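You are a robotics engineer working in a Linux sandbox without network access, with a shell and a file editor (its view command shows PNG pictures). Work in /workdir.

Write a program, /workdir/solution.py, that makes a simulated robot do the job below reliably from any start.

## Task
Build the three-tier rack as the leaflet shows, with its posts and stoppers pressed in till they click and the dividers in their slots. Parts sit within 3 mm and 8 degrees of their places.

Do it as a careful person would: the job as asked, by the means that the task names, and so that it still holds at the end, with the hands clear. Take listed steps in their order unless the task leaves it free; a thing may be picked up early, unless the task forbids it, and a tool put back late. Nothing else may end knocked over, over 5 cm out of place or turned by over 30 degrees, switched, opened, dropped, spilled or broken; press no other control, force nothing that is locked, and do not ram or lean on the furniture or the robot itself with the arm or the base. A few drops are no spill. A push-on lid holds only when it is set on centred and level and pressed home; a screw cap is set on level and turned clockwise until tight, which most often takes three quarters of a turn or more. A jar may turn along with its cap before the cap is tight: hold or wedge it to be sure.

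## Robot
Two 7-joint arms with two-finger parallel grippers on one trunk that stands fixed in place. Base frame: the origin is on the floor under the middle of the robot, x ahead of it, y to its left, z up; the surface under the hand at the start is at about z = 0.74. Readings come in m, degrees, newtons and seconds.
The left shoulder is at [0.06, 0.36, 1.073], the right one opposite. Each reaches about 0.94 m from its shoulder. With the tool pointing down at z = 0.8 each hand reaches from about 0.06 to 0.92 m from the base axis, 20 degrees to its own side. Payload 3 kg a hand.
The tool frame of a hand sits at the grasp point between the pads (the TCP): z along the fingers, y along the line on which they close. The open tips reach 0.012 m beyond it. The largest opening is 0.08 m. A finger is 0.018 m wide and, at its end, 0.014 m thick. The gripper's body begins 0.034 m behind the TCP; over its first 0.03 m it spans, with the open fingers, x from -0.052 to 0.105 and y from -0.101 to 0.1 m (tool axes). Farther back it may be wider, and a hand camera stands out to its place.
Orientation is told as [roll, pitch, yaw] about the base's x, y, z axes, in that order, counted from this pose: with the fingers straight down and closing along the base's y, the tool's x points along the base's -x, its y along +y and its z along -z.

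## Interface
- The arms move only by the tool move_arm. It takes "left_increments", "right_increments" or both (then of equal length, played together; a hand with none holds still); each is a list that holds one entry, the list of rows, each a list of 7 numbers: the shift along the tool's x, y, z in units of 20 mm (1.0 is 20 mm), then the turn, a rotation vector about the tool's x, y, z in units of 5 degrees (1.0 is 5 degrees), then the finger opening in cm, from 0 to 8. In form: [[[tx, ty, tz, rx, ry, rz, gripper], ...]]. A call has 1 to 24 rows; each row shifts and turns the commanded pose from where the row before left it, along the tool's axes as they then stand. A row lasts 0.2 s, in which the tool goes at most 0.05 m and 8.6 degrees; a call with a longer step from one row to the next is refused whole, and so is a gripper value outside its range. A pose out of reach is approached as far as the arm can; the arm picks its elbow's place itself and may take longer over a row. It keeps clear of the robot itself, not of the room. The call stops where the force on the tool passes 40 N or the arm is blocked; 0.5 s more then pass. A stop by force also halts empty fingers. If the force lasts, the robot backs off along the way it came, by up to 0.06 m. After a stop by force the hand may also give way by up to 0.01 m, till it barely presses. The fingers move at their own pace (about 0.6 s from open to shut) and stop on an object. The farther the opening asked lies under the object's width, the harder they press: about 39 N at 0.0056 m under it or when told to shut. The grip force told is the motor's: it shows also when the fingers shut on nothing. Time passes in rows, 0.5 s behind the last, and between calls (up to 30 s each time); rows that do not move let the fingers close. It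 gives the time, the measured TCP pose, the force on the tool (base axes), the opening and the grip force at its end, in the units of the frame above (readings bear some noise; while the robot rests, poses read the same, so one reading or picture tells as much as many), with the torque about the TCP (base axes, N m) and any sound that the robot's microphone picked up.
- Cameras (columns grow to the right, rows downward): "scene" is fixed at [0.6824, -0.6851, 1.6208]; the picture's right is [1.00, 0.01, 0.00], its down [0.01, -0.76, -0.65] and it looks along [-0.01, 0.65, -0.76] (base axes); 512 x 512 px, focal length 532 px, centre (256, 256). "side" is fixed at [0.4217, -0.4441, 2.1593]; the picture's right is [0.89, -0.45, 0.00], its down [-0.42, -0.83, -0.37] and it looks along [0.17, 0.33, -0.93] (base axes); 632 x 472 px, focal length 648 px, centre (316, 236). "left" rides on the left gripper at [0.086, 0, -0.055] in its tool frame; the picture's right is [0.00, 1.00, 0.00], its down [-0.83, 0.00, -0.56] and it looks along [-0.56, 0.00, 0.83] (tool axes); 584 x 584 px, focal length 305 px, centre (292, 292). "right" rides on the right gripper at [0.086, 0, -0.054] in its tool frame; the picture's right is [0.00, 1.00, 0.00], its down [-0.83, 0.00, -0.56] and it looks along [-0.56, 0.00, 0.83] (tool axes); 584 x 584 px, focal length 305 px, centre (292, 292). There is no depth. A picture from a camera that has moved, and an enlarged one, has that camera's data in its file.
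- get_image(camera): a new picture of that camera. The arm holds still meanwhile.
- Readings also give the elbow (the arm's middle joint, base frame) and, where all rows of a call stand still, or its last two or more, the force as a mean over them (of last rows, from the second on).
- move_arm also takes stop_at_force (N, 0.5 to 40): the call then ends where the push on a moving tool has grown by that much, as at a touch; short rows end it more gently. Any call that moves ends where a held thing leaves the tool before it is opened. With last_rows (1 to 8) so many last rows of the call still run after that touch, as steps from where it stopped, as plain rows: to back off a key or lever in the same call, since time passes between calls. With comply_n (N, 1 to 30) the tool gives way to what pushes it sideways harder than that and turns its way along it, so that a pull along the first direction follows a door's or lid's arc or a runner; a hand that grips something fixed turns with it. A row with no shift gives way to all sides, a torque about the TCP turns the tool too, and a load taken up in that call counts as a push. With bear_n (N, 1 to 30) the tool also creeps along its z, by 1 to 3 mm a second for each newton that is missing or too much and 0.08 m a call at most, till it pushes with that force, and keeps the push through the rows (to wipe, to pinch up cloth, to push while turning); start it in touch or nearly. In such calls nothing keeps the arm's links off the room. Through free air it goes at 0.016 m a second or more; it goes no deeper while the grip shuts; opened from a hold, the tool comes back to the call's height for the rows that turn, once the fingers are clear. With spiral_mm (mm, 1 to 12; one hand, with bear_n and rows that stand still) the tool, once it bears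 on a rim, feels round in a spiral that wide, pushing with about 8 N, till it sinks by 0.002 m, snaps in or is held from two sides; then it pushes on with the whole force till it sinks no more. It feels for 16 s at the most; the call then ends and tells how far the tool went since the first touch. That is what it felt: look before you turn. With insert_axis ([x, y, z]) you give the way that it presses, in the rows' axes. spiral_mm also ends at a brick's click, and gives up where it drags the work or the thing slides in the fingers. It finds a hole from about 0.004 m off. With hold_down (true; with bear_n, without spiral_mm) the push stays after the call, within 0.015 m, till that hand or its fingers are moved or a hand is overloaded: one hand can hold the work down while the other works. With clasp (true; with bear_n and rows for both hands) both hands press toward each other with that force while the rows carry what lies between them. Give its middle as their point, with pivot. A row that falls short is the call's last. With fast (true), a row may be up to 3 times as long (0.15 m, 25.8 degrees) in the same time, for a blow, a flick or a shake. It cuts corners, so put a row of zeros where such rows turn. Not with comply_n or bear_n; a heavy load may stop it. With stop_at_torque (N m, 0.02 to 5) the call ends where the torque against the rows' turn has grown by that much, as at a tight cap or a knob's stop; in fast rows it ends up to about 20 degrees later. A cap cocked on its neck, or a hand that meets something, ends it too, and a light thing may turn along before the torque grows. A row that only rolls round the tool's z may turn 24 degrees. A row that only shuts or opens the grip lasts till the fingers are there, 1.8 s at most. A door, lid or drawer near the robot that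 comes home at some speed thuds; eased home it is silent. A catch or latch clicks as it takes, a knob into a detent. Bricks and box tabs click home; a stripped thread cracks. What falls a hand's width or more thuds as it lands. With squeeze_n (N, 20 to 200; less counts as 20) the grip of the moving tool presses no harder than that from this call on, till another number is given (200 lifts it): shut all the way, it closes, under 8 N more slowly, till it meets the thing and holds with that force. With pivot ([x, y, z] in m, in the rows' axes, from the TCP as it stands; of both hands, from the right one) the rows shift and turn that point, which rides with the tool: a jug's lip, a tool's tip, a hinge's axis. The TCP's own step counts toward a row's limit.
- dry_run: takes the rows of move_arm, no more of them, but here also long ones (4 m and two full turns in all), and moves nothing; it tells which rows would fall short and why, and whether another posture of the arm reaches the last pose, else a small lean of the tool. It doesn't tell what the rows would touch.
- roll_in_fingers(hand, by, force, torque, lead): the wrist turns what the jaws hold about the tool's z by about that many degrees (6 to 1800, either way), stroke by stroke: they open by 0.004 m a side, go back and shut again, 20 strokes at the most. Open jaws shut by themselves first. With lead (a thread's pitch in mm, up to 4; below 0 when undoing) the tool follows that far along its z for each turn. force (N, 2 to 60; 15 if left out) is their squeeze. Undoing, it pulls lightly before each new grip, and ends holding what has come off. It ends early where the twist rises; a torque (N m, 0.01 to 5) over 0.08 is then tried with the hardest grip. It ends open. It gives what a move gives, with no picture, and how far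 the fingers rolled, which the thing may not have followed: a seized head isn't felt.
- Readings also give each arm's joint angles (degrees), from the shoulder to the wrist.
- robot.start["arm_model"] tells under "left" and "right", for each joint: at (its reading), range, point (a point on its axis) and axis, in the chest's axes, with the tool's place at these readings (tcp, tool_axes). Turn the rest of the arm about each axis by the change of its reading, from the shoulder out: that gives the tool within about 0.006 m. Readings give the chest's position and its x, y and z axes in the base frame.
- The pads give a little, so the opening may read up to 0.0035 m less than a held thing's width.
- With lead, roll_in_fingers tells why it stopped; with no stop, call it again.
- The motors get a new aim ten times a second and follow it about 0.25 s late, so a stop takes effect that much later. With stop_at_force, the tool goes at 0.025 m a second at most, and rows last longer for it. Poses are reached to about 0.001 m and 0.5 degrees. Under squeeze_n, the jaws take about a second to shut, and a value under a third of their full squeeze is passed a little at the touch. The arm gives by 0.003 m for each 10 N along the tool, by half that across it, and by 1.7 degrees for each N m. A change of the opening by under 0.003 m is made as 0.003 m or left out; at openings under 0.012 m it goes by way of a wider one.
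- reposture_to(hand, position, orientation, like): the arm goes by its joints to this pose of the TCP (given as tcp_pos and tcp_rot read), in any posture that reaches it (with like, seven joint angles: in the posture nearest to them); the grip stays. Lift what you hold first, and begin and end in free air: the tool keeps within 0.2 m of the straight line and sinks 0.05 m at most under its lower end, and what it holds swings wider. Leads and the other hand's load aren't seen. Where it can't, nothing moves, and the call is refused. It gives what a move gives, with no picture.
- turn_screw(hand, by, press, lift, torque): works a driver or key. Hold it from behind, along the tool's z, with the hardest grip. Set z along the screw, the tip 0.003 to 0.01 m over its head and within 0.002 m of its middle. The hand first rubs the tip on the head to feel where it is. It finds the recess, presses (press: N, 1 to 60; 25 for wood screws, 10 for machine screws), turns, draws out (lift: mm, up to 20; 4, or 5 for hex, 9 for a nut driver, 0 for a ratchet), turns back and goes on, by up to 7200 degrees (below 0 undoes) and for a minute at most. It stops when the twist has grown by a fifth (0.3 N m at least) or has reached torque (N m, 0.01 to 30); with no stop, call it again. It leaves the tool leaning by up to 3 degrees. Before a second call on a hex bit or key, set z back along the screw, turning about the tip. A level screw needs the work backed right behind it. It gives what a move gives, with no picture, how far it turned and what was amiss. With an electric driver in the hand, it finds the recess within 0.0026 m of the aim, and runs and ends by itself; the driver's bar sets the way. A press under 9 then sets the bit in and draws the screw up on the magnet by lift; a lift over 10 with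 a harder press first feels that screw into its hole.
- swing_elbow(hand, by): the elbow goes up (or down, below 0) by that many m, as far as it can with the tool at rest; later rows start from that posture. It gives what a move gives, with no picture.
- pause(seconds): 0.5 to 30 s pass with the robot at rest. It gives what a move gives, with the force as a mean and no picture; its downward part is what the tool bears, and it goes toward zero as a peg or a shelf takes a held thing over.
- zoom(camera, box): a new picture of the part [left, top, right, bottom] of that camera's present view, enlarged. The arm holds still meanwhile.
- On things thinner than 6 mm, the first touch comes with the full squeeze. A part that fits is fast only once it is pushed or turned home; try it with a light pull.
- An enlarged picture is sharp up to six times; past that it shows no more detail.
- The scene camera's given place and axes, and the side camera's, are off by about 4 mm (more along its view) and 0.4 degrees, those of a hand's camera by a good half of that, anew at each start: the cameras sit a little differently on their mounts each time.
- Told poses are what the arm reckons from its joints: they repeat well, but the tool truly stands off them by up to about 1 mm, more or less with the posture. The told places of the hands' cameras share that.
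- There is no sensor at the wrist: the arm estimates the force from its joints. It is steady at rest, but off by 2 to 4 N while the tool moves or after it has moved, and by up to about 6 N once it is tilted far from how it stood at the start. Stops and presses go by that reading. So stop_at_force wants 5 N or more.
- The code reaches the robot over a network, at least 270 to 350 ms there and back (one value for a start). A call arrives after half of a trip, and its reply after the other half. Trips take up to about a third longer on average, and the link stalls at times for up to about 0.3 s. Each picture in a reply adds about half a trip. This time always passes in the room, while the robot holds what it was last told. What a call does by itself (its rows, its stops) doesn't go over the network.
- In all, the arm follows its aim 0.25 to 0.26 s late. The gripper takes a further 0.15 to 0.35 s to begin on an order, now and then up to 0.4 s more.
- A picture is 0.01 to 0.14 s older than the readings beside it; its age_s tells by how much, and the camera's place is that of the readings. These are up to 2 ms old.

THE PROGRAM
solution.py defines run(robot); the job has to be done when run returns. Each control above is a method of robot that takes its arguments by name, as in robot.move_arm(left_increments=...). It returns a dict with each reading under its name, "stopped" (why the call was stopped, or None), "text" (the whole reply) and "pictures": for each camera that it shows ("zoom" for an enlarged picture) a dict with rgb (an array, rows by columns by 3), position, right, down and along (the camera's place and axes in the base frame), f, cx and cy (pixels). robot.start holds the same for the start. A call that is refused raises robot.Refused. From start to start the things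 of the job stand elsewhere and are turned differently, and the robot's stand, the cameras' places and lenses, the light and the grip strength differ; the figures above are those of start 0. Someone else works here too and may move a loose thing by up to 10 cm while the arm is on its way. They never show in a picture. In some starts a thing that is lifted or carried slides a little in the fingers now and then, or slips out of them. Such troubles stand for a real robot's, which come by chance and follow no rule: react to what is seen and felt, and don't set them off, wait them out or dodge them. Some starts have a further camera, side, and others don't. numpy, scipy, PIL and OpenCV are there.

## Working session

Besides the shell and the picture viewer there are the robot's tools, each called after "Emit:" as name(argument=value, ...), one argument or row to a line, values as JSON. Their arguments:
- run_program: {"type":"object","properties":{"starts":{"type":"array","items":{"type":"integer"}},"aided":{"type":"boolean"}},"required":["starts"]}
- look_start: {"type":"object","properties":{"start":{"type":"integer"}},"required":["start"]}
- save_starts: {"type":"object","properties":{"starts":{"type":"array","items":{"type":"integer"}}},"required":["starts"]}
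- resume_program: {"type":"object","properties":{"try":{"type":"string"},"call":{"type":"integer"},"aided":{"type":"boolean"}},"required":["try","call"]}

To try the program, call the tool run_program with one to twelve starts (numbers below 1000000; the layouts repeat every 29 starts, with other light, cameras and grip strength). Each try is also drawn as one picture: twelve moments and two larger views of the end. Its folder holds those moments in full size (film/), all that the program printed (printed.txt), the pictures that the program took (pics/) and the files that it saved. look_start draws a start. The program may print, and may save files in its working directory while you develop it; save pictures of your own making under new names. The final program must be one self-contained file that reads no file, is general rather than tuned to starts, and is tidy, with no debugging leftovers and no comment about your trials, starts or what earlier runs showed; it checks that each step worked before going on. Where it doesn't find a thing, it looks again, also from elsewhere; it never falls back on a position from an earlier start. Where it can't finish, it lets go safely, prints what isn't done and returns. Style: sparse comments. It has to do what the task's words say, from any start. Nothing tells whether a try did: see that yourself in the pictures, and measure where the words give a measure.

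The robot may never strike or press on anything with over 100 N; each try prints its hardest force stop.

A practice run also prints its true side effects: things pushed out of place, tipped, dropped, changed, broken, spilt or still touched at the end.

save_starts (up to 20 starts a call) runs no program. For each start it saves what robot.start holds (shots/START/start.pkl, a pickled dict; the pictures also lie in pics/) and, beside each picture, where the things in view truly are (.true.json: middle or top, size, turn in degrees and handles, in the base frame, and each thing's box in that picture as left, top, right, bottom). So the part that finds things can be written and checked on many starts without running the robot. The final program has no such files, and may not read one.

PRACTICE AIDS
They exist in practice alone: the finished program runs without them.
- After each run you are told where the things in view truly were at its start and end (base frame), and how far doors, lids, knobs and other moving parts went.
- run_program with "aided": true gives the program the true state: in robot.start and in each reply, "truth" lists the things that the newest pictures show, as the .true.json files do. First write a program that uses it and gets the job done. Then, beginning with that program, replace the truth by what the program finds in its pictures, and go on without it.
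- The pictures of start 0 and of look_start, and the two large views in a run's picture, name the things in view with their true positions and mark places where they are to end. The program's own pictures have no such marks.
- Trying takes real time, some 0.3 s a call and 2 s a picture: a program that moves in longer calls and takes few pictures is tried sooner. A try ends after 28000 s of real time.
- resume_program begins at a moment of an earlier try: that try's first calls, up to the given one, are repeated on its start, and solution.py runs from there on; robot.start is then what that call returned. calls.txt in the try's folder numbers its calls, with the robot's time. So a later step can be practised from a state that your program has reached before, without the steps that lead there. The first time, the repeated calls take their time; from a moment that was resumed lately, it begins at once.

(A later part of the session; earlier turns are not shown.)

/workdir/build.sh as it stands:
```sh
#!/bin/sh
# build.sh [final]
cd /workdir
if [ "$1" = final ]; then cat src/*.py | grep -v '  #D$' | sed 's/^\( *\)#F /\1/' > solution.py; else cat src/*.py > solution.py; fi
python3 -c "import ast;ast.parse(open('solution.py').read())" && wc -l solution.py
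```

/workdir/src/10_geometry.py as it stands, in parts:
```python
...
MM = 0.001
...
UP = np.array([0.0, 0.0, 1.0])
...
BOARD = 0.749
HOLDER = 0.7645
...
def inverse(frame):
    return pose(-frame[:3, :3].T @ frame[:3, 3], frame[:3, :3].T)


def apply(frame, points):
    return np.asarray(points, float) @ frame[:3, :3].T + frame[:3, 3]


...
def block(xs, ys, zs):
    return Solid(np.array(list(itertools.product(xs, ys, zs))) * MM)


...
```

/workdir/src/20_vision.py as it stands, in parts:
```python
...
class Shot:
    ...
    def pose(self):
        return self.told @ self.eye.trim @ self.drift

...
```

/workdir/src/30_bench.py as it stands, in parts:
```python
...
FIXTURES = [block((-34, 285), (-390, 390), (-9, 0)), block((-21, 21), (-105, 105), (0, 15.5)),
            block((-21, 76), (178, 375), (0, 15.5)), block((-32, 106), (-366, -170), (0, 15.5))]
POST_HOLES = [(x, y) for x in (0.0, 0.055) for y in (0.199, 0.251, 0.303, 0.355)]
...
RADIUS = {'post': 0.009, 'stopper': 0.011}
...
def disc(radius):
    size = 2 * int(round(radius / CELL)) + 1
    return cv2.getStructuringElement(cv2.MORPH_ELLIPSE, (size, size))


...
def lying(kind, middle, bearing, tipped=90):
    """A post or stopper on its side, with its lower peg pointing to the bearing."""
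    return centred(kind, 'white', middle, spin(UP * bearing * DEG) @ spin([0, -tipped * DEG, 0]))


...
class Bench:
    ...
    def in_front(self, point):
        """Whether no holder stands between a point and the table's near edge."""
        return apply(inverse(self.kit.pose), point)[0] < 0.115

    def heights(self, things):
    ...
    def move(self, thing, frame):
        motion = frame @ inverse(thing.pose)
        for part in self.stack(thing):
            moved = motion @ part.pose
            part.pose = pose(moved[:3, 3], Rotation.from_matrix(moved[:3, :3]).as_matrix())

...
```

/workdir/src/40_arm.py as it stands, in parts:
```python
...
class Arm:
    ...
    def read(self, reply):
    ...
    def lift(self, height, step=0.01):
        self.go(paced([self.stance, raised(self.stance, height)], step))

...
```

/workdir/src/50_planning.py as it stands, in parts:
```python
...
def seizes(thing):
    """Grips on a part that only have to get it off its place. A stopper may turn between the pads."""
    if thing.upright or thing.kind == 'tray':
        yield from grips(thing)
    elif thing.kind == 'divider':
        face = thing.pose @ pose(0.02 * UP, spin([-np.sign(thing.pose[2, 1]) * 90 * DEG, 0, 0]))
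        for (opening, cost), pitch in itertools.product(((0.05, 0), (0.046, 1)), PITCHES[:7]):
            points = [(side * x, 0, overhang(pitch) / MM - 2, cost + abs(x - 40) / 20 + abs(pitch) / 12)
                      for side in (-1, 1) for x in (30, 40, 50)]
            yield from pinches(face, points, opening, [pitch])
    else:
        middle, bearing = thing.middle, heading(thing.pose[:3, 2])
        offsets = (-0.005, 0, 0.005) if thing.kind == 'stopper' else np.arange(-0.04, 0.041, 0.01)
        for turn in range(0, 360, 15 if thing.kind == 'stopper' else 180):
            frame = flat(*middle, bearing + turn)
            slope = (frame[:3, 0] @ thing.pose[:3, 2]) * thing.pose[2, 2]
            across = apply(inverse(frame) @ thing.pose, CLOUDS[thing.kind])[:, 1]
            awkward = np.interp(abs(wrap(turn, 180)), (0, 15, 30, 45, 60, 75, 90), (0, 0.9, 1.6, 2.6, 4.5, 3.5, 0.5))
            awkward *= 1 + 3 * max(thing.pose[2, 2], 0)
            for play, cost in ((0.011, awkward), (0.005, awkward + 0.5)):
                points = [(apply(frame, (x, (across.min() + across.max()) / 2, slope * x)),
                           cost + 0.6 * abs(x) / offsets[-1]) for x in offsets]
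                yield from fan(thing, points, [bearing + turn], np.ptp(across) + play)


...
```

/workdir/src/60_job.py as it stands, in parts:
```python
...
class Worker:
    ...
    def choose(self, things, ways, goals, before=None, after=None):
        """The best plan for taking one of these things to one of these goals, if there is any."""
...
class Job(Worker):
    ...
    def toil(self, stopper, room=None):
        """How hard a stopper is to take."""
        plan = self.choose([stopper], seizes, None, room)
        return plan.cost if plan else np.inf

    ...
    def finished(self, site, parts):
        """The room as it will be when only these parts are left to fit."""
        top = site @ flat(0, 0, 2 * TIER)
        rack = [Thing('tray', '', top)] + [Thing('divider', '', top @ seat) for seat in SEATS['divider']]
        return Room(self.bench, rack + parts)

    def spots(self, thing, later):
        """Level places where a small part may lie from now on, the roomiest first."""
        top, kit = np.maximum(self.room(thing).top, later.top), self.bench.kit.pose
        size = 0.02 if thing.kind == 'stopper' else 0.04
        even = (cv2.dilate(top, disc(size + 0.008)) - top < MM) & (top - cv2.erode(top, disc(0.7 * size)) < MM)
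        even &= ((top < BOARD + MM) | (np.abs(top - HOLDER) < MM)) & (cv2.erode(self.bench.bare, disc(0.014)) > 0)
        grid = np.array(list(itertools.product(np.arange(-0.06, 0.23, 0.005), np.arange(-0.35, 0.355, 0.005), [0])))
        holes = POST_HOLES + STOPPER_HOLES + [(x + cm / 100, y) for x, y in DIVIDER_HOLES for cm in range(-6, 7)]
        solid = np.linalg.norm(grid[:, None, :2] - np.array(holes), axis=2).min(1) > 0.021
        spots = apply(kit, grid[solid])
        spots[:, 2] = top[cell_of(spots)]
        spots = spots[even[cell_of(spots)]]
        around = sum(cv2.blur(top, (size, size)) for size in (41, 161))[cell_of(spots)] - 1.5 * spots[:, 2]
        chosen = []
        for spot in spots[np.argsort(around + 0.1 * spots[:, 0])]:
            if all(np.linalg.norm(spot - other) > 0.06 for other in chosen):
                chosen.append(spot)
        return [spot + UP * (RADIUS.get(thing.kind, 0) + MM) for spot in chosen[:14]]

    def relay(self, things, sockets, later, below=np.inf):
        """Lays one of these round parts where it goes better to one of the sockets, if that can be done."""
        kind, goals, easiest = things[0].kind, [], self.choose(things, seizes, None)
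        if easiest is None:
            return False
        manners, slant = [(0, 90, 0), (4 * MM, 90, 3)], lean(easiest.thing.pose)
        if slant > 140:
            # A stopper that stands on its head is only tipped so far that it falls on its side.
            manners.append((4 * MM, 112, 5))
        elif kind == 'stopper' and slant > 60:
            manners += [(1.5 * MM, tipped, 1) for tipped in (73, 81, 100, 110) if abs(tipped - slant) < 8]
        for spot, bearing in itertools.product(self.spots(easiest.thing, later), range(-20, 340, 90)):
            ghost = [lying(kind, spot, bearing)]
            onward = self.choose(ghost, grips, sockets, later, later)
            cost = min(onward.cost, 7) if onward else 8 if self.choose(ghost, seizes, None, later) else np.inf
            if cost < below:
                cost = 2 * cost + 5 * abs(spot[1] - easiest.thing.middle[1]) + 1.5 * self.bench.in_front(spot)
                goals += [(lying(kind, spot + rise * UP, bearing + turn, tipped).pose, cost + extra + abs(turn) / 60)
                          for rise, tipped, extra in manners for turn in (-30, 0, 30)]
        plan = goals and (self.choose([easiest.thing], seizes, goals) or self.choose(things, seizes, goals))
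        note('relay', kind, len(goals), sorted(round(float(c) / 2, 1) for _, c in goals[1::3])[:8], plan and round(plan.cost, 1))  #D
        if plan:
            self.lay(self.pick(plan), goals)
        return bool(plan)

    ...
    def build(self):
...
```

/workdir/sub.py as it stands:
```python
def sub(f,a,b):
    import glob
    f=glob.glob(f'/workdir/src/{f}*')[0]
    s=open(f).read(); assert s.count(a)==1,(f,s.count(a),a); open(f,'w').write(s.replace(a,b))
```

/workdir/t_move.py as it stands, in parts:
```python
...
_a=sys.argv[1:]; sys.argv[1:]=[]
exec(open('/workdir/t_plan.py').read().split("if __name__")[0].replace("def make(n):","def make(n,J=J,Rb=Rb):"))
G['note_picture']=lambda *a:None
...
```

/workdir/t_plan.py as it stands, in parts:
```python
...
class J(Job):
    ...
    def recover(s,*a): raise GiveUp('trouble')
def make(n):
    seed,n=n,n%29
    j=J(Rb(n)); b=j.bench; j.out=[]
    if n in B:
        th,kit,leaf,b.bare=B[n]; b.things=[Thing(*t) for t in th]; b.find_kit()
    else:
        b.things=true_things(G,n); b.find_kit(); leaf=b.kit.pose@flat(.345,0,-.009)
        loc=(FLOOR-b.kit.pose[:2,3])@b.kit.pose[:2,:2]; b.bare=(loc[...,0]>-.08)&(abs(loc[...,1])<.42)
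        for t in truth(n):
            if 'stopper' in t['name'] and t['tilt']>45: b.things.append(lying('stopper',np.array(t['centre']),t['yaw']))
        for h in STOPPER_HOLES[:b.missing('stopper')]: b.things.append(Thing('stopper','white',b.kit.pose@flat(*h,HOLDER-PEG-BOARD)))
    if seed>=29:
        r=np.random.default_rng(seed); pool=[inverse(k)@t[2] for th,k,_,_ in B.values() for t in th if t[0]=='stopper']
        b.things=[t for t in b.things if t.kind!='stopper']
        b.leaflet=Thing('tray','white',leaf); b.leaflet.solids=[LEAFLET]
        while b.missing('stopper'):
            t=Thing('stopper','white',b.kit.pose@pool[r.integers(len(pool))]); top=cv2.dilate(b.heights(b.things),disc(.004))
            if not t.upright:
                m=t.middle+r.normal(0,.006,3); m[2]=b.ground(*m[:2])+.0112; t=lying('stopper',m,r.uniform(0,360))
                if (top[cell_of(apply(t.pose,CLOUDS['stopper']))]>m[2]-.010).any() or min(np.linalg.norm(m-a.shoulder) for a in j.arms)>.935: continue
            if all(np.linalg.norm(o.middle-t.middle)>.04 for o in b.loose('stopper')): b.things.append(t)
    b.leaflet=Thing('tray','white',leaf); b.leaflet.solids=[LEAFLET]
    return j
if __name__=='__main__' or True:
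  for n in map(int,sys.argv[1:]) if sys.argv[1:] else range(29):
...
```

```bash
cd /workdir && grep -n -A16 'aim (0.5759 -0.3126' runs/024_start103/log.txt | cut -c1-230; grep -E 'found|TROUBLE|GIVEUP' runs/024_start103/log.txt | tail
```

```text
693:   aim (0.5759 -0.3126 0.7796 160.0 0.0 -0.7) 3.6
694-      t1031 r (0.5752 -0.3130 0.8047 159.8 0.0 -0.7) err [-0.7, -0.4, 0.1] [-0.2, 0.0, -0.0] F [1.5, -1.2, 1.6] w 0.0203 q [-7, 24, 11, 133, -10, 25, -148]   
695-      t1032 r (0.5759 -0.3123 0.7977 160.3 0.0 -0.7) err [-0.0, 0.3, 0.1] [0.3, 0.0, -0.0] F [1.0, -2.8, 2.7] w 0.0203 q [-7, 25, 11, 132, -11, 24, -148]   
696-      t1034 r (0.5761 -0.3126 0.7772 160.3 0.0 -0.6) err [0.2, 0.0, 0.6] [0.3, 0.0, 0.1] F [2.4, -1.1, 2.8] w 0.0203 q [-5, 28, 8, 132, -10, 22, -148] {'stop_at_force': 7}  
697-      t1036 r (0.5760 -0.3126 0.7772 159.8 0.0 -0.6) err [0.0, 0.0, 0.4] [-0.3, 0.0, 0.0] F [1.9, -1.4, 3.0] w 0.0273 q [-4, 28, 8, 132, -10, 22, -148]   
698-      t1037 r (0.5755 -0.3127 0.8113 159.8 0.0 -0.7) err [-0.5, -0.1, -0.6] [-0.2, 0.0, -0.1] F [3.8, -0.8, 4.5] w 0.0273 q [-6, 23, 10, 133, -9, 26, -148]   heard: thud, thud
699-      t1038 r (0.5762 -0.3121 0.8296 160.3 0.0 -0.7) err [0.3, 0.5, 0.0] [0.3, 0.0, -0.0] F [1.0, -0.1, 3.0] w 0.0273 q [-7, 20, 11, 133, -8, 28, -150]   
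700-      t1040 r (0.5758 -0.3122 0.8399 159.8 0.0 -0.6) err [-0.1, 0.4, 0.3] [-0.2, 0.0, 0.1] F [1.7, -0.2, 3.6] w 0.0801 q [-7, 19, 12, 133, -7, 29, -150]   
701-   confirm white stopper 0.00 moved [0.0, 0.0, 0.0] lean 90 turn 0.0
702-   picture v061_at_stopper
703-search [ 0.5806 -0.3143] {'tray': 0, 'post': 0, 'divider': 0, 'stopper': 1}
704-      t1047 r (0.5745 -0.3077 0.9487 0.0 0.1 -15.0) err [-0.1, 0.4, -0.2] [0.0, 0.1, -0.0] F [1.2, -0.1, 3.4] w 0.0801 q [9, 1, -3, 143, -4, 21, 9]   
705-      t1048 r (0.5745 -0.3078 0.9486 0.2 0.1 -14.9) err [-0.1, 0.3, -0.3] [0.2, 0.1, 0.1] F [1.0, -0.3, 3.4] w 0.0801 q [9, 1, -3, 143, -4, 21, 9]   
706-      t1052 r (0.5805 -0.3305 0.9601 90.1 0.0 0.3) err [0.1, -0.6, 0.5] [0.1, 0.0, 0.3] F [1.5, -1.1, 2.1] w 0.0801 q [4, 4, -1, 131, 0, 45, -86]   
707-      t1057 r (0.6026 -0.2911 0.9480 169.8 -0.1 22.7) err [0.0, 0.2, 0.0] [-0.2, -0.1, 0.2] F [1.1, -1.5, 2.1] w 0.0801 q [4, 5, 2, 141, -26, 14, -140]   
708-   stray stopper 266 [ 0.7458 -0.5161  0.7739] [84.0, 84.0, 72.0] 0.35 [ 0.7514 -0.5175  0.7733] lean 107
709-   stray stopper 158 [ 0.4637 -0.2669  0.771 ] [24.0, 32.0, 52.0] 0.27 [ 0.4729 -0.2705  0.7761] lean 94
   found white stopper [ 0.6124 -0.2071  0.7597] lean 89
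TROUBLE the white stopper is not where it was 
TROUBLE no stopper can be brought to its place 
TROUBLE no stopper can be brought to its place 
TROUBLE no stopper can be brought to its place 
TROUBLE no stopper can be brought to its place 
TROUBLE no stopper can be brought to its place 
TROUBLE no stopper can be brought to its place 
TROUBLE no stopper can be brought to its place 
GIVEUP no stopper can be brought to its place
```

```bash
cd /workdir && python3 - <<'E'
from sub import sub
sub('50', "(0, 0.9, 1.6, 2.6, 4.5, 3.5, 0.5)", "(0, 0.9, 2.2, 5, 5.5, 3.5, 0.5)")
sub('30', "block((-32, 106), (-366, -170), (0, 15.5))", "block((-32, 106), (-366, -170), (0, 12.5))")
sub('60', "even &= ((top < BOARD + MM) | (np.abs(top - HOLDER) < MM)) & (cv2.erode(self.bench.bare, disc(0.014)) > 0)",
 "even &= (top < np.minimum(self.bench.heights([]), HOLDER) + MM) & (cv2.erode(self.bench.bare, disc(0.014)) > 0)")
sub('60', "1.5 * self.bench.in_front(spot)", "3.5 * self.bench.in_front(spot)")
s=open('t_plan.py').read()
s=s.replace("{s.m}\")","{s.m}{'' if tier or not s.m else '>'+str(np.rint(apply(inverse(s.bench.kit.pose)@goal,UP*.0225)*1000).astype(int).tolist()).replace(' ','')}\")")
open('t_plan.py','w').write(s)
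E
./build.sh; (timeout 570 python3 t_plan.py $(seq 0 14) > /tmp/p1.txt 2>&1 & timeout 570 python3 t_plan.py $(seq 15 28) > /tmp/p2.txt 2>&1; wait); cat /tmp/p1.txt /tmp/p2.txt | sed 's/\( \.\)\+/ ./g; s/([-0-9,]*)//g'
```

```text
2347 solution.py
0 41s s*L10.9[3,75,3]>[165,165,12] . sL2.7 s*R11.6[68,30,6]>[-15,-265,25] sR1.9 s*L11.9[58,75,6]>[120,350,12] sL2.2 s*R13.9[9,75,6]>[-15,-265,25] sR2.3
1 35s s*R9.0[55,0,4]>[-5,60,28] t*R0.6 . sR2.1 s*R8.3[120,0,4]>[-15,-265,25] sR2.2 s*R10.5[53,90,5]>[-15,-265,25] sR2.6 s*L11.1[30,15,3]>[10,270,28] sL2.8
2 30s s*L10.2[43,90,5]>[-5,50,28] s*L7.4[64,0,4]>[120,180,12] s*R10.4[70,15,3]>[40,-140,12] t*L1.3 . sR2.3 sL2.6 sR3.4 s*L11.0[146,90,9]>[175,285,12] sL3.0
3 50s . s*R8.9[49,90,3]>[-5,230,28] sR2.0 s*R9.9[112,15,4]>[25,-215,25] sR1.8 s*R13.8[77,15,9]>[-10,-265,25] sR1.9 s*L12.9[68,75,4]>[-5,60,28] sL2.5
4 38s t*R6.0 s*L11.8[16,90,5]>[-5,5,28] s*R6.4[78,0,3]>[140,-265,12] t*R0.1 . sR2.2 sR2.2 s*R9.4[16,90,3]>[-5,230,28] sL2.2 s*R10.1[85,15,4]>[90,-270,25] sR2.1
5 27s s*R9.7[38,30,3]>[170,-140,12] s*R10.7[73,90,9]>[-5,60,28] s*R8.9[124,0,4]>[40,-140,12] . sR2.0 sR2.3 sR3.5 s*R10.2[104,0,6]>[-5,230,28] sL2.2
6 24s s*R8.5[4,90,4]>[-5,60,28] s*R15.4[70,30,8]>[-5,-5,28] s*L10.6[123,15,2]>[155,140,12] t*R0.2 . sR1.9 sR2.3 sL3.2 s*L8.3[70,0,5]>[120,290,12] sL2.1
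7 54s s*R9.2[76,15,4]>[170,-140,12] s*R7.0[116,0,3]>[170,-140,12] . s*R7.0[116,0,3]>[170,-140,12] . s*R7.0[116,0,3]>[170,-140,12] . s*R7.6[116,0,5]>[170,-140,12] . s*R7.6[116,0,5]>[170,-140,12] . s*R9.5[116,15,3]>[-15,-220,25] . sR1.8 s*R7.7[40,0,5]>[145,-350,12] sR1.6 s*R7.6[28,90,3]>[145,-350,12] sR2.0 s*R11.5[88,15,6]>[145,-350,12] sR3.6
8 19s s*L7.5[31,90,4]>[160,220,12] s*L9.9[54,0,4]>[230,250,12] s*R11.0[71,90,3]>[-5,5,28] t*R0.2 . sR2.1 sL2.7 sR3.2 sL4.4
9 34s s*R9.4[110,90,3]>[-5,5,28] . sR2.0 s*L7.5[14,90,3]>[120,350,12] sL2.0 s*L7.2[76,0,3]>[120,350,12] sL2.2 s*R10.5[22,90,3]>[25,-220,25] sR2.4
10 23s s*R11.5[5,90,10]>[145,-225,12] s*R5.3[6,0,3]>[215,-225,12] s*R7.4[80,0,4]>[135,-160,12] s*R9.6[88,90,3]>[-5,-50,28] t*R0.1 . sR2.1 sR2.4 sR3.0 sR4.4
11 36s s*L12.7[32,90,3]>[-5,5,28] . sR2.1 s*L8.8[83,0,4]>[-5,230,28] sL1.9 s*R9.3[23,90,5]>[150,-350,12] sR3.6 s*R13.8[103,15,4]>[-15,-265,25] sR3.6
12 33s . sR2.1 s*R8.1[18,90,4]>[-15,-265,25] sR1.8 s*L9.8[27,90,6]>[-5,230,28] sL2.1 s*L13.0[73,90,9]>[-5,-5,28] sR2.5
13 24s s*R7.3[129,15,3]>[230,-140,12] t*R0.1 . sR1.4 sR2.4 s*L6.4[50,0,5]>[175,345,12] sL1.9 s*R7.6[57,15,6]>[150,-350,12] sR1.9
14 23s s*R6.6[7,15,3]>[180,-130,12] . sR2.4 sR2.9 sR3.5 s*R13.7[74,30,9]>[-5,230,28] sL2.2
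15 34s s*R17.6[25,45,9]>[-5,60,28] s*R11.6[37,90,9]>[-5,0,28] . sR2.0 sR2.5 s*L7.4[31,90,4]>[120,350,12] sL2.0 s*R12.0[61,90,8]>[25,-220,25] sR3.1
16 29s s*R12.7[3,0,9]>[210,-155,12] s*L15.5[12,15,9]>[-5,5,28] . sL2.2 sL2.8 sR2.9 s*R10.7[54,15,4]>[-5,5,28] sR2.4
17 37s s*R14.4[22,15,5]>[210,-170,12] s*L18.8[25,90,5]>[-5,50,28] s*L5.8[20,0,3]>[165,205,12] . sR2.0 s*R5.5[131,0,5]>[150,-350,12] sR1.8 s*R7.7[27,90,4]>[150,-290,12] sR2.0 s*L6.9[124,15,5]>[175,345,12] sL1.9
18 38s s*R9.7[109,0,3]>[-5,55,28] t*R1.0 . sR2.5 s*R8.4[23,90,3]>[150,-290,14] sR2.3 s*R10.1[16,15,10]>[150,-290,12] sR2.7 s*L14.4[57,45,9]>[120,350,12] sL2.2
19 25s s*L11.7[4,75,3]>[-5,50,28] . sR1.8 sL2.8 sL4.2 s*R10.9[113,90,5]>[-15,-265,25] sL2.8
20 60s s*L8.8[43,90,3]>[165,205,12] s*L7.8[124,90,3]>[165,205,12] . s*L7.8[124,90,3]>[165,205,12] . s*L7.8[124,90,3]>[165,205,12] . s*L7.8[124,90,3]>[165,205,12] . s*L9.0[124,90,3]>[160,205,12] . s*L7.3[129,90,3]>[160,205,12] . s*L7.4[129,90,4]>[160,205,12] . s*L6.0[129,0,3]>[175,285,12] . dR3.9 sR0.6 sL1.9 s*L10.0[40,0,8]>[-5,230,28] sL2.5 s*L12.7[105,0,5]>[-15,-265,25] sR2.7
21 30s s*R10.0[77,15,4]>[145,-220,12] s*R11.2[80,30,3]>[-20,-140,12] t*R2.6 . sR2.3 sL3.0 s*R9.1[143,0,4]>[150,-265,12] sR3.4 s*L12.2[78,90,4]>[10,270,28] sL3.0
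22 21s s*R12.0[379,0,5]>[210,-165,12] s*R15.6[410,45,7]>[150,-230,12] . sR0.4 sR2.0 sR2.9 sL3.6
23 36s s*R8.3[4,0,5]>[-5,60,28] s*R7.3[108,0,3]>[170,-140,12] s*R7.0[115,0,3]>[170,-140,12] . s*R7.0[115,0,3]>[170,-140,12] . s*R7.0[115,0,3]>[170,-140,12] . s*R8.4[115,0,3]>[170,-140,12] . s*R8.4[115,0,3]>[170,-140,12] . sR1.9 sR3.1 sR3.4 s*R11.4[71,0,6]>[-5,230,28] sL2.1
24 26s s*L8.9[2,90,4]>[230,210,12] s*L7.2[132,90,3]>[180,210,12] . sL2.4 sL2.5 sL3.6 s*L11.9[71,30,6]>[-5,-5,28] sR3.4
25 30s . sL2.8 s*R6.6[8,90,3]>[150,-350,12] sR1.6 s*R9.4[70,0,8]>[150,-350,12] sR2.0 s*R16.9[124,60,5]>[-5,230,28] sL2.2
26 20s t*R0.5 . sL1.8 sR2.3 s*R6.1[32,15,5]>[145,-350,12] sR1.7 s*L7.2[107,15,6]>[180,350,12] sL1.7
27 29s s*R10.5[11,15,2]>[-5,-55,28] s*L9.6[80,0,5]>[-5,60,28] t*L1.3 . sR2.5 sR2.6 s*L7.0[20,0,3]>[120,290,12] sL2.4 s*R7.9[18,90,4]>[150,-290,12] sR2.5
28 26s s*L9.4[30,90,5]>[-5,50,28] s*R9.5[125,0,3]>[-5,-50,28] t*L1.4 . pL8.0 . dR4.9 sR2.4 sR2.7 s*R8.6[9,0,3]>[150,-290,12] sR3.0 s*L13.4[19,30,4]>[10,270,28] sL2.7
```

```bash
cd /workdir && cat > /tmp/y.py <<'E'
import sys
_a=sys.argv[1:]; sys.argv[1:]=[]
sys.path.insert(0,'/workdir')
exec(open('/workdir/t_plan.py').read().split("if __name__")[0].replace("def make(n):","def make(n,J=J,Rb=Rb):"))
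class K(J):
    def relay(s,things,sockets,later,below=np.inf):
        e=s.choose(things,seizes,None)
        print('relay from',np.rint(apply(inverse(s.bench.kit.pose),e.thing.middle)*1000),len(sockets)//24,'kit',s.bench.kit.pose[:2,3],'rack',s.site[:2,3])
        for spot in s.spots(e.thing,later):
            c=[s.choose([lying('stopper',spot,b)],grips,sockets,later,later) for b in range(-20,340,45)]
            print('  ',np.rint(apply(inverse(s.bench.kit.pose),spot)*1000),[p and round(float(p.cost),1) for p in c])
        return J.relay(s,things,sockets,later,below)
j=make(int(_a[0]),K); j.build()
E
python3 /tmp/y.py 12
```

```text
relay from [ -16. -148.   12.] 3 kit [ 0.5906 -0.0003] rack [ 0.7736 -0.0156]
   [ -5. 330.  28.] [4.0, 3.5, 1.2, 1.1, 2.0, 2.2, 2.4, 3.1]
   [ -15. -325.   25.] [3.1, 3.6, 2.9, 2.3, 2.2, 1.4, 1.5, 1.9]
   [ -15. -265.   25.] [1.9, 2.7, 2.1, 1.5, 1.4, 1.9, 1.5, 1.7]
   [ -5. 230.  28.] [2.2, 1.9, 1.2, 1.9, 1.5, 1.4, 1.6, 2.6]
   [ 60. 330.  28.] [3.9, 3.7, 1.2, 1.1, 2.3, 2.4, 2.4, 2.7]
   [ 45. 270.  28.] [3.1, 2.7, 1.2, 1.5, 1.5, 1.5, 1.8, 2.1]
   [-5. 60. 28.] [1.9, 1.7, 1.2, None, None, 3.0, 4.3, 1.7]
   [  45. -320.   25.] [3.6, 3.4, 2.5, 2.4, 2.2, 1.5, 1.8, 1.7]
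   [-5.  0. 28.] [2.1, 1.5, 1.2, 2.6, 3.0, 3.3, 3.4, 2.5]
   [ -5. -60.  28.] [2.3, 1.4, 1.5, 1.8, 2.5, 2.5, 2.6, 1.7]
   [-20. 140.  12.] [3.6, 3.6, 1.6, 1.7, 4.0, 3.5, 2.0, 2.5]
   [  90. -270.   25.] [2.6, 2.5, 1.8, 1.6, 1.7, 2.3, 2.8, 2.0]
   [  20. -215.   25.] [2.2, 2.1, 1.9, 1.6, 2.0, 2.9, 2.2, 1.8]
   [115. 350.  12.] [3.5, 3.3, 1.9, 1.2, 2.9, 3.0, 2.4, 2.9]
relay from [-51. 193.   2.] 2 kit [ 0.5906 -0.0003] rack [ 0.7736 -0.0156]
   [ -5. 330.  28.] [4.0, 3.9, 1.6, 1.5, 2.5, 2.7, 2.6, 3.2]
   [ -15. -325.   25.] [3.4, 5.3, 3.3, 2.8, 2.9, 1.9, 1.8, 2.2]
   [ -15. -265.   25.] [2.1, 4.5, 2.9, 2.3, 2.1, 1.9, 1.8, 2.0]
   [ -5. 230.  28.] [2.6, 2.8, 1.6, 1.9, 1.7, 1.9, 2.1, 2.9]
   [ 60. 330.  28.] [3.9, 3.8, 1.6, 1.5, 2.5, 2.7, 2.6, 2.9]
   [ 45. 270.  28.] [3.1, 3.0, 1.6, 1.9, 1.7, 1.9, 2.1, 2.3]
   [  45. -320.   25.] [5.1, 5.2, 2.9, 2.8, 2.9, 1.9, 1.8, 2.0]
   [-5. 60. 28.] [2.2, 1.8, 1.6, None, None, 3.3, 4.3, 2.0]
   [-5.  0. 28.] [2.2, 1.8, 1.6, 2.9, 3.0, 3.3, 3.5, 2.8]
   [ -5. -60.  28.] [2.3, 1.7, 1.6, 2.1, 3.0, 2.5, 2.8, 2.0]
   [-20. 140.  12.] [3.7, 3.6, 1.6, 2.8, 4.0, 3.6, 2.1, 2.5]
   [  90. -270.   25.] [3.5, 3.8, 2.5, 2.3, 2.1, 3.0, 2.8, 2.0]
   [ -20. -140.   12.] [None, None, 2.3, 2.3, None, None, 1.8, 2.2]
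   [  20. -215.   25.] [2.2, 2.5, 2.6, 2.3, 2.9, 3.0, 2.2, 2.0]
relay from [ 37. -29.  11.] 1 kit [ 0.5906 -0.0003] rack [ 0.7736 -0.0156]
   [ -5. 330.  28.] [None, 4.0, 3.6, None, 5.9, 5.8, 5.8, 6.4]
   [ -15. -325.   25.] [5.2, 5.3, 3.3, 2.8, 2.9, 1.9, 1.8, 2.2]
   [ -5. 230.  28.] [2.6, 2.8, 3.1, 3.6, 6.8, 5.2, 6.7, 6.3]
   [ -15. -265.   25.] [4.4, 4.5, 2.9, 2.3, 2.1, 1.9, 1.8, 2.0]
   [ 60. 330.  28.] [None, None, None, None, 5.9, 5.8, 5.8, 6.0]
   [ 45. 270.  28.] [None, 3.0, 3.3, None, 5.3, 5.1, 6.3, None]
   [-5. 60. 28.] [2.2, 3.4, 3.6, None, None, 4.2, 4.8, 2.0]
   [  45. -320.   25.] [5.1, 5.2, 2.9, 2.8, 2.9, 1.9, 1.8, 2.0]
   [-5. -5. 28.] [2.2, 3.8, 3.5, 4.3, 4.4, 3.8, 3.6, 2.8]
   [-20. 145.  12.] [None, 3.7, 3.4, 3.6, None, None, 3.3, 2.7]
   [  90. -270.   25.] [3.5, 3.8, 2.5, 2.3, 2.1, 3.0, 2.8, 2.0]
   [ -20. -140.   12.] [None, None, 3.4, 2.3, None, None, 1.8, 2.2]
   [  20. -215.   25.] [3.9, 4.4, 2.6, 2.3, 2.9, 3.0, 2.2, 2.0]
   [115. 350.  12.] [None, None, None, None, None, None, 6.6, 7.1]
```

```bash
cd /workdir && python3 - <<'E'
from sub import sub
sub('60', """        chosen = []
        for spot in spots[np.argsort(around + 0.1 * spots[:, 0])]:
            if all(np.linalg.norm(spot - other) > 0.06 for other in chosen):
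                chosen.append(spot)
        return [spot + UP * (RADIUS.get(thing.kind, 0) + MM) for spot in chosen[:14]]
""", """        behind, before = [], []
        for spot in spots[np.argsort(around + 0.1 * spots[:, 0])]:
            chosen = before if self.bench.in_front(spot) else behind
            if all(np.linalg.norm(spot - other) > 0.06 for other in chosen):
                chosen.append(spot)
        return [spot + UP * (RADIUS.get(thing.kind, 0) + MM) for spot in behind[:8] + before[:10]]
""")
sub('60', '''"""Level places where a small part may lie from now on, the roomiest first."""''', '''"""The roomiest level places where a small part may lie from now on."""''')
sub('60', """            if needed or later > 2.5 and self.toil(stopper) < later - 1:
                others = [other for other in stoppers if other is not stopper]
                if not self.relay([stopper], sockets, self.finished(self.site, others)) and needed:
""", """            if needed or later > 2.5 and not stopper.laid and self.toil(stopper) < later - 1:
                others = [other for other in stoppers if other is not stopper]
                if not self.relay([stopper], sockets, self.finished(self.site, others)) and needed:
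""")
sub('60', """        self.bench.move(thing, goal)
        arm.lift(0.035)
""", """        self.bench.move(thing, goal)
        thing.laid = True
        arm.lift(0.035)
""")
sub('10', "        self.failed = []\n", "        self.failed, self.laid = [], False\n")
sub('60', "3.5 * self.bench.in_front(spot)", "3 * self.bench.in_front(spot)")
E
grep -n "def undump" -A16 src/15_dev.py; ./build.sh; (timeout 570 python3 t_plan.py $(seq 0 12) > /tmp/p1.txt 2>&1 & timeout 570 python3 t_plan.py $(seq 15 27) > /tmp/p2.txt 2>&1; wait); cat /tmp/p1.txt /tmp/p2.txt | sed 's/\( \.\)\+/ ./g; s/([-0-9,]*)//g'
```

```text
40:def undump(path, robot=None):  #D
41-    class U(_pk.Unpickler):  #D
42-        def persistent_load(self, k): return robot if k == 'robot' else globals()[k]  #D
43-    job, shots = U(open(path, 'rb')).load()  #D
44-    for s in shots: s.rgb = s.rgb.astype(np.float32)  #D
45-    return job, shots  #D
46-def resumed(robot):  #D
47-    if robot.start['t'] < 1: return None  #D
48-    path = min(_glob.glob(RESUME + '/job*.pkl') + _glob.glob(RESUME + '/trouble*.pkl'), key=lambda p: abs(int(p[-8:-4]) - robot.start['t']))  #D
49-    note('resumed', path, robot.start['t'])  #D
50-    job = undump(path, robot)[0]  #D
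51-    for arm in job.arms: arm.read(robot.start)  #D
52-    if 'trouble' in path: job.recover(False)  #D
53-    return job  #D
54-_SP = {'rng': None, 'hold': None, 'left': None, 'count': 0}  #D
55-def spoil(arm, rows, options):  #D
56-    if not DROPS or not arm.held or options or arm.other.opening == 0: return  #D
2349 solution.py
0 42s s*L10.8[3,75,4]>[120,180,12] . sL2.1 s*R10.9[68,30,6]>[-15,-265,25] sR1.8 s*L11.1[58,75,4]>[120,290,12] sL2.4 s*R13.4[9,75,6]>[-15,-265,25] sR2.3
1 38s s*R8.5[55,0,4]>[-5,60,28] t*R0.6 . sR2.1 s*R7.8[120,0,4]>[-15,-265,25] sR2.2 s*R8.1[53,90,5]>[140,-170,12] sR3.2 s*L10.6[30,15,3]>[10,270,28] sL2.8
2 52s s*L9.4[43,90,10]>[120,350,12] s*L7.4[64,0,4]>[120,180,12] s*R9.7[70,15,4]>[120,-125,12] t*L1.3 s*R7.6[156,0,3]>[120,-125,12] . s*R7.6[156,0,3]>[120,-125,12] . s*R7.5[156,0,3]>[120,-125,12] . s*R7.6[156,0,4]>[120,-125,12] . s*R7.6[156,0,4]>[120,-125,12] . sL1.9 sL2.6 sR4.3 s*L10.3[146,90,9]>[120,290,12] sL2.3
Trying again, as no stopper can be brought to its place.
3 77s . s*L7.7[49,90,4]>[120,190,14] s*L7.0[157,90,4]>[120,350,14] sL2.1 s*R7.9[112,0,9]>[145,-165,12] sR2.4 s*L12.4[77,30,6]>[120,350,12] sL2.5 s*L10.4[68,75,5]>[120,190,12] s*L5.5[157,90,4]>[120,190,12] s*L5.5[157,90,4]>[120,190,12] s*L5.5[157,90,4]>[120,190,12] DRAG FAIL
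4 46s t*R6.0 s*L11.3[16,90,5]>[-5,5,28] s*R6.4[78,0,3]>[140,-265,12] t*R0.1 . sR2.2 sR2.2 s*L7.2[16,90,3]>[180,285,12] sL2.4 s*R7.1[85,15,4]>[145,-290,12] sR2.1
5 36s s*R9.7[38,30,3]>[170,-140,12] s*R10.2[73,90,9]>[-5,60,28] s*R8.4[124,0,4]>[40,-140,12] . sR2.0 sR2.3 sR3.5 s*L9.4[104,90,6]>[120,290,12] sL2.4
6 33s s*R8.0[4,90,4]>[-5,60,28] s*R14.9[70,30,8]>[-5,-5,28] s*L10.6[123,15,2]>[155,140,12] t*R0.2 . sR1.9 sR2.3 sL3.2 s*L8.0[70,30,4]>[180,290,12] sL2.0
7 70s s*R9.2[76,15,4]>[170,-140,12] s*R7.0[116,0,3]>[170,-140,12] . s*R7.0[116,0,3]>[170,-140,12] . s*R7.0[116,0,3]>[170,-140,12] . s*R7.6[116,0,5]>[170,-140,12] . s*R7.6[116,0,5]>[170,-140,12] . s*R9.0[116,15,3]>[-15,-220,25] . sR1.8 s*L6.4[40,0,5]>[180,345,12] sL2.2 s*L6.6[28,90,3]>[180,285,12] sL2.4 s*R8.3[88,15,6]>[145,-350,12] sR2.0
8 38s s*L7.3[31,90,4]>[120,185,12] s*L6.2[54,0,4]>[170,220,12] s*L9.9[71,90,4]>[230,250,12] t*R0.2 . sR2.1 sL2.2 sL2.7 s*L8.3[54,0,4]>[60,230,28] s*L7.4[17,0,3]>[10,270,28] sR2.2
9 45s s*R8.9[110,90,3]>[-5,5,28] . sR2.0 s*L6.4[14,90,3]>[120,290,12] sL2.0 s*L6.0[76,0,3]>[120,290,12] sL2.2 s*R10.0[22,90,3]>[25,-220,25] sR2.4
10 28s s*R11.5[5,90,10]>[145,-225,12] s*R5.3[6,0,3]>[215,-225,12] s*R7.4[80,0,4]>[135,-160,12] s*R9.1[88,90,3]>[-5,-50,28] t*R0.1 . sR2.1 sR2.4 sR3.0 sR4.4
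11 49s s*L12.2[32,90,3]>[-5,5,28] . sR2.1 s*L6.5[83,0,4]>[120,290,12] sL2.3 s*R8.4[23,90,5]>[150,-290,12] sR2.8 s*R12.3[103,15,4]>[150,-290,12] sR4.5
15 41s s*R17.1[25,45,9]>[-5,60,28] s*R11.1[37,90,9]>[-5,0,28] . sR2.0 sR2.5 s*L6.7[31,90,4]>[180,285,12] sL2.3 s*R11.3[61,90,8]>[210,-285,12] s*R7.6[75,0,3]>[150,-290,12] sR3.8
16 32s s*R12.6[3,0,9]>[-5,5,28] s*L14.9[12,15,9]>[-5,60,28] . sR2.1 sL2.4 sL2.8 s*R7.8[54,15,3]>[145,-350,12] sR2.1
17 34s s*R14.4[22,15,5]>[210,-170,12] s*L14.3[25,90,5]>[120,275,16] . sR2.0 sL2.1 s*R5.6[131,0,5]>[150,-290,12] sR2.5 s*L8.0[27,90,4]>[180,285,12] sL2.7
18 42s s*R9.2[109,0,3]>[-5,55,28] t*R1.0 . sR2.5 s*L7.8[23,90,3]>[120,290,14] sL1.8 s*R10.1[16,15,10]>[150,-290,12] sR2.7 s*L14.1[57,45,9]>[120,290,12] sL2.5
19 30s s*L11.2[4,75,3]>[-5,50,28] . sR1.8 sL2.8 sL4.2 s*R10.4[113,90,5]>[-15,-265,25] sL2.8
20 38s s*L8.5[43,90,3]>[-5,60,28] . dR3.9 sR0.6 sR2.6 s*L7.6[40,0,8]>[180,345,12] sL2.6 s*L12.2[105,0,5]>[-15,-265,25] sR2.7
21 39s s*R10.0[77,15,4]>[145,-220,12] s*R10.7[80,30,3]>[-20,-140,12] t*R2.6 . sR2.3 sL3.0 s*R10.0[143,15,5]>[205,-260,12] sR3.3 s*L9.5[78,90,4]>[120,290,12] sL3.3
22 26s s*R12.0[379,0,5]>[210,-165,12] s*R15.6[410,45,7]>[150,-230,12] . sR0.4 sR2.0 sR2.9 sL3.6
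23 43s s*R7.8[4,0,5]>[-5,60,28] s*R7.3[108,0,3]>[170,-140,12] s*R7.0[115,0,3]>[170,-140,12] . s*R7.0[115,0,3]>[170,-140,12] . s*R7.0[115,0,3]>[170,-140,12] . s*R7.9[115,0,3]>[45,-220,25] . sR1.9 sR2.0 sR3.1 s*L9.0[71,0,6]>[120,230,12] sL2.6
24 43s s*L8.5[2,90,4]>[210,210,12] s*L6.7[132,90,3]>[175,185,12] . sL3.4 s*L5.8[111,15,5]>[180,350,12] sL1.6 sL2.8 s*R11.0[71,30,7]>[210,-285,12] sR2.7
25 38s . sL2.8 s*R6.6[8,90,3]>[150,-350,12] sR1.6 s*L7.8[70,0,7]>[180,290,12] sL2.2 s*R13.1[124,60,5]>[150,-290,12] sR2.3
26 25s t*R0.5 . sL1.8 sR2.3 s*R6.1[32,15,5]>[145,-350,12] sR1.7 s*L7.2[107,15,6]>[180,350,12] sL1.7
27 36s s*R10.0[11,15,2]>[-5,-55,28] s*L9.1[80,0,5]>[-5,60,28] t*L1.3 . sR2.5 sR2.6 s*L7.0[20,0,3]>[120,290,12] sL2.4 s*R7.5[18,90,5]>[205,-265,12] sR2.5
```

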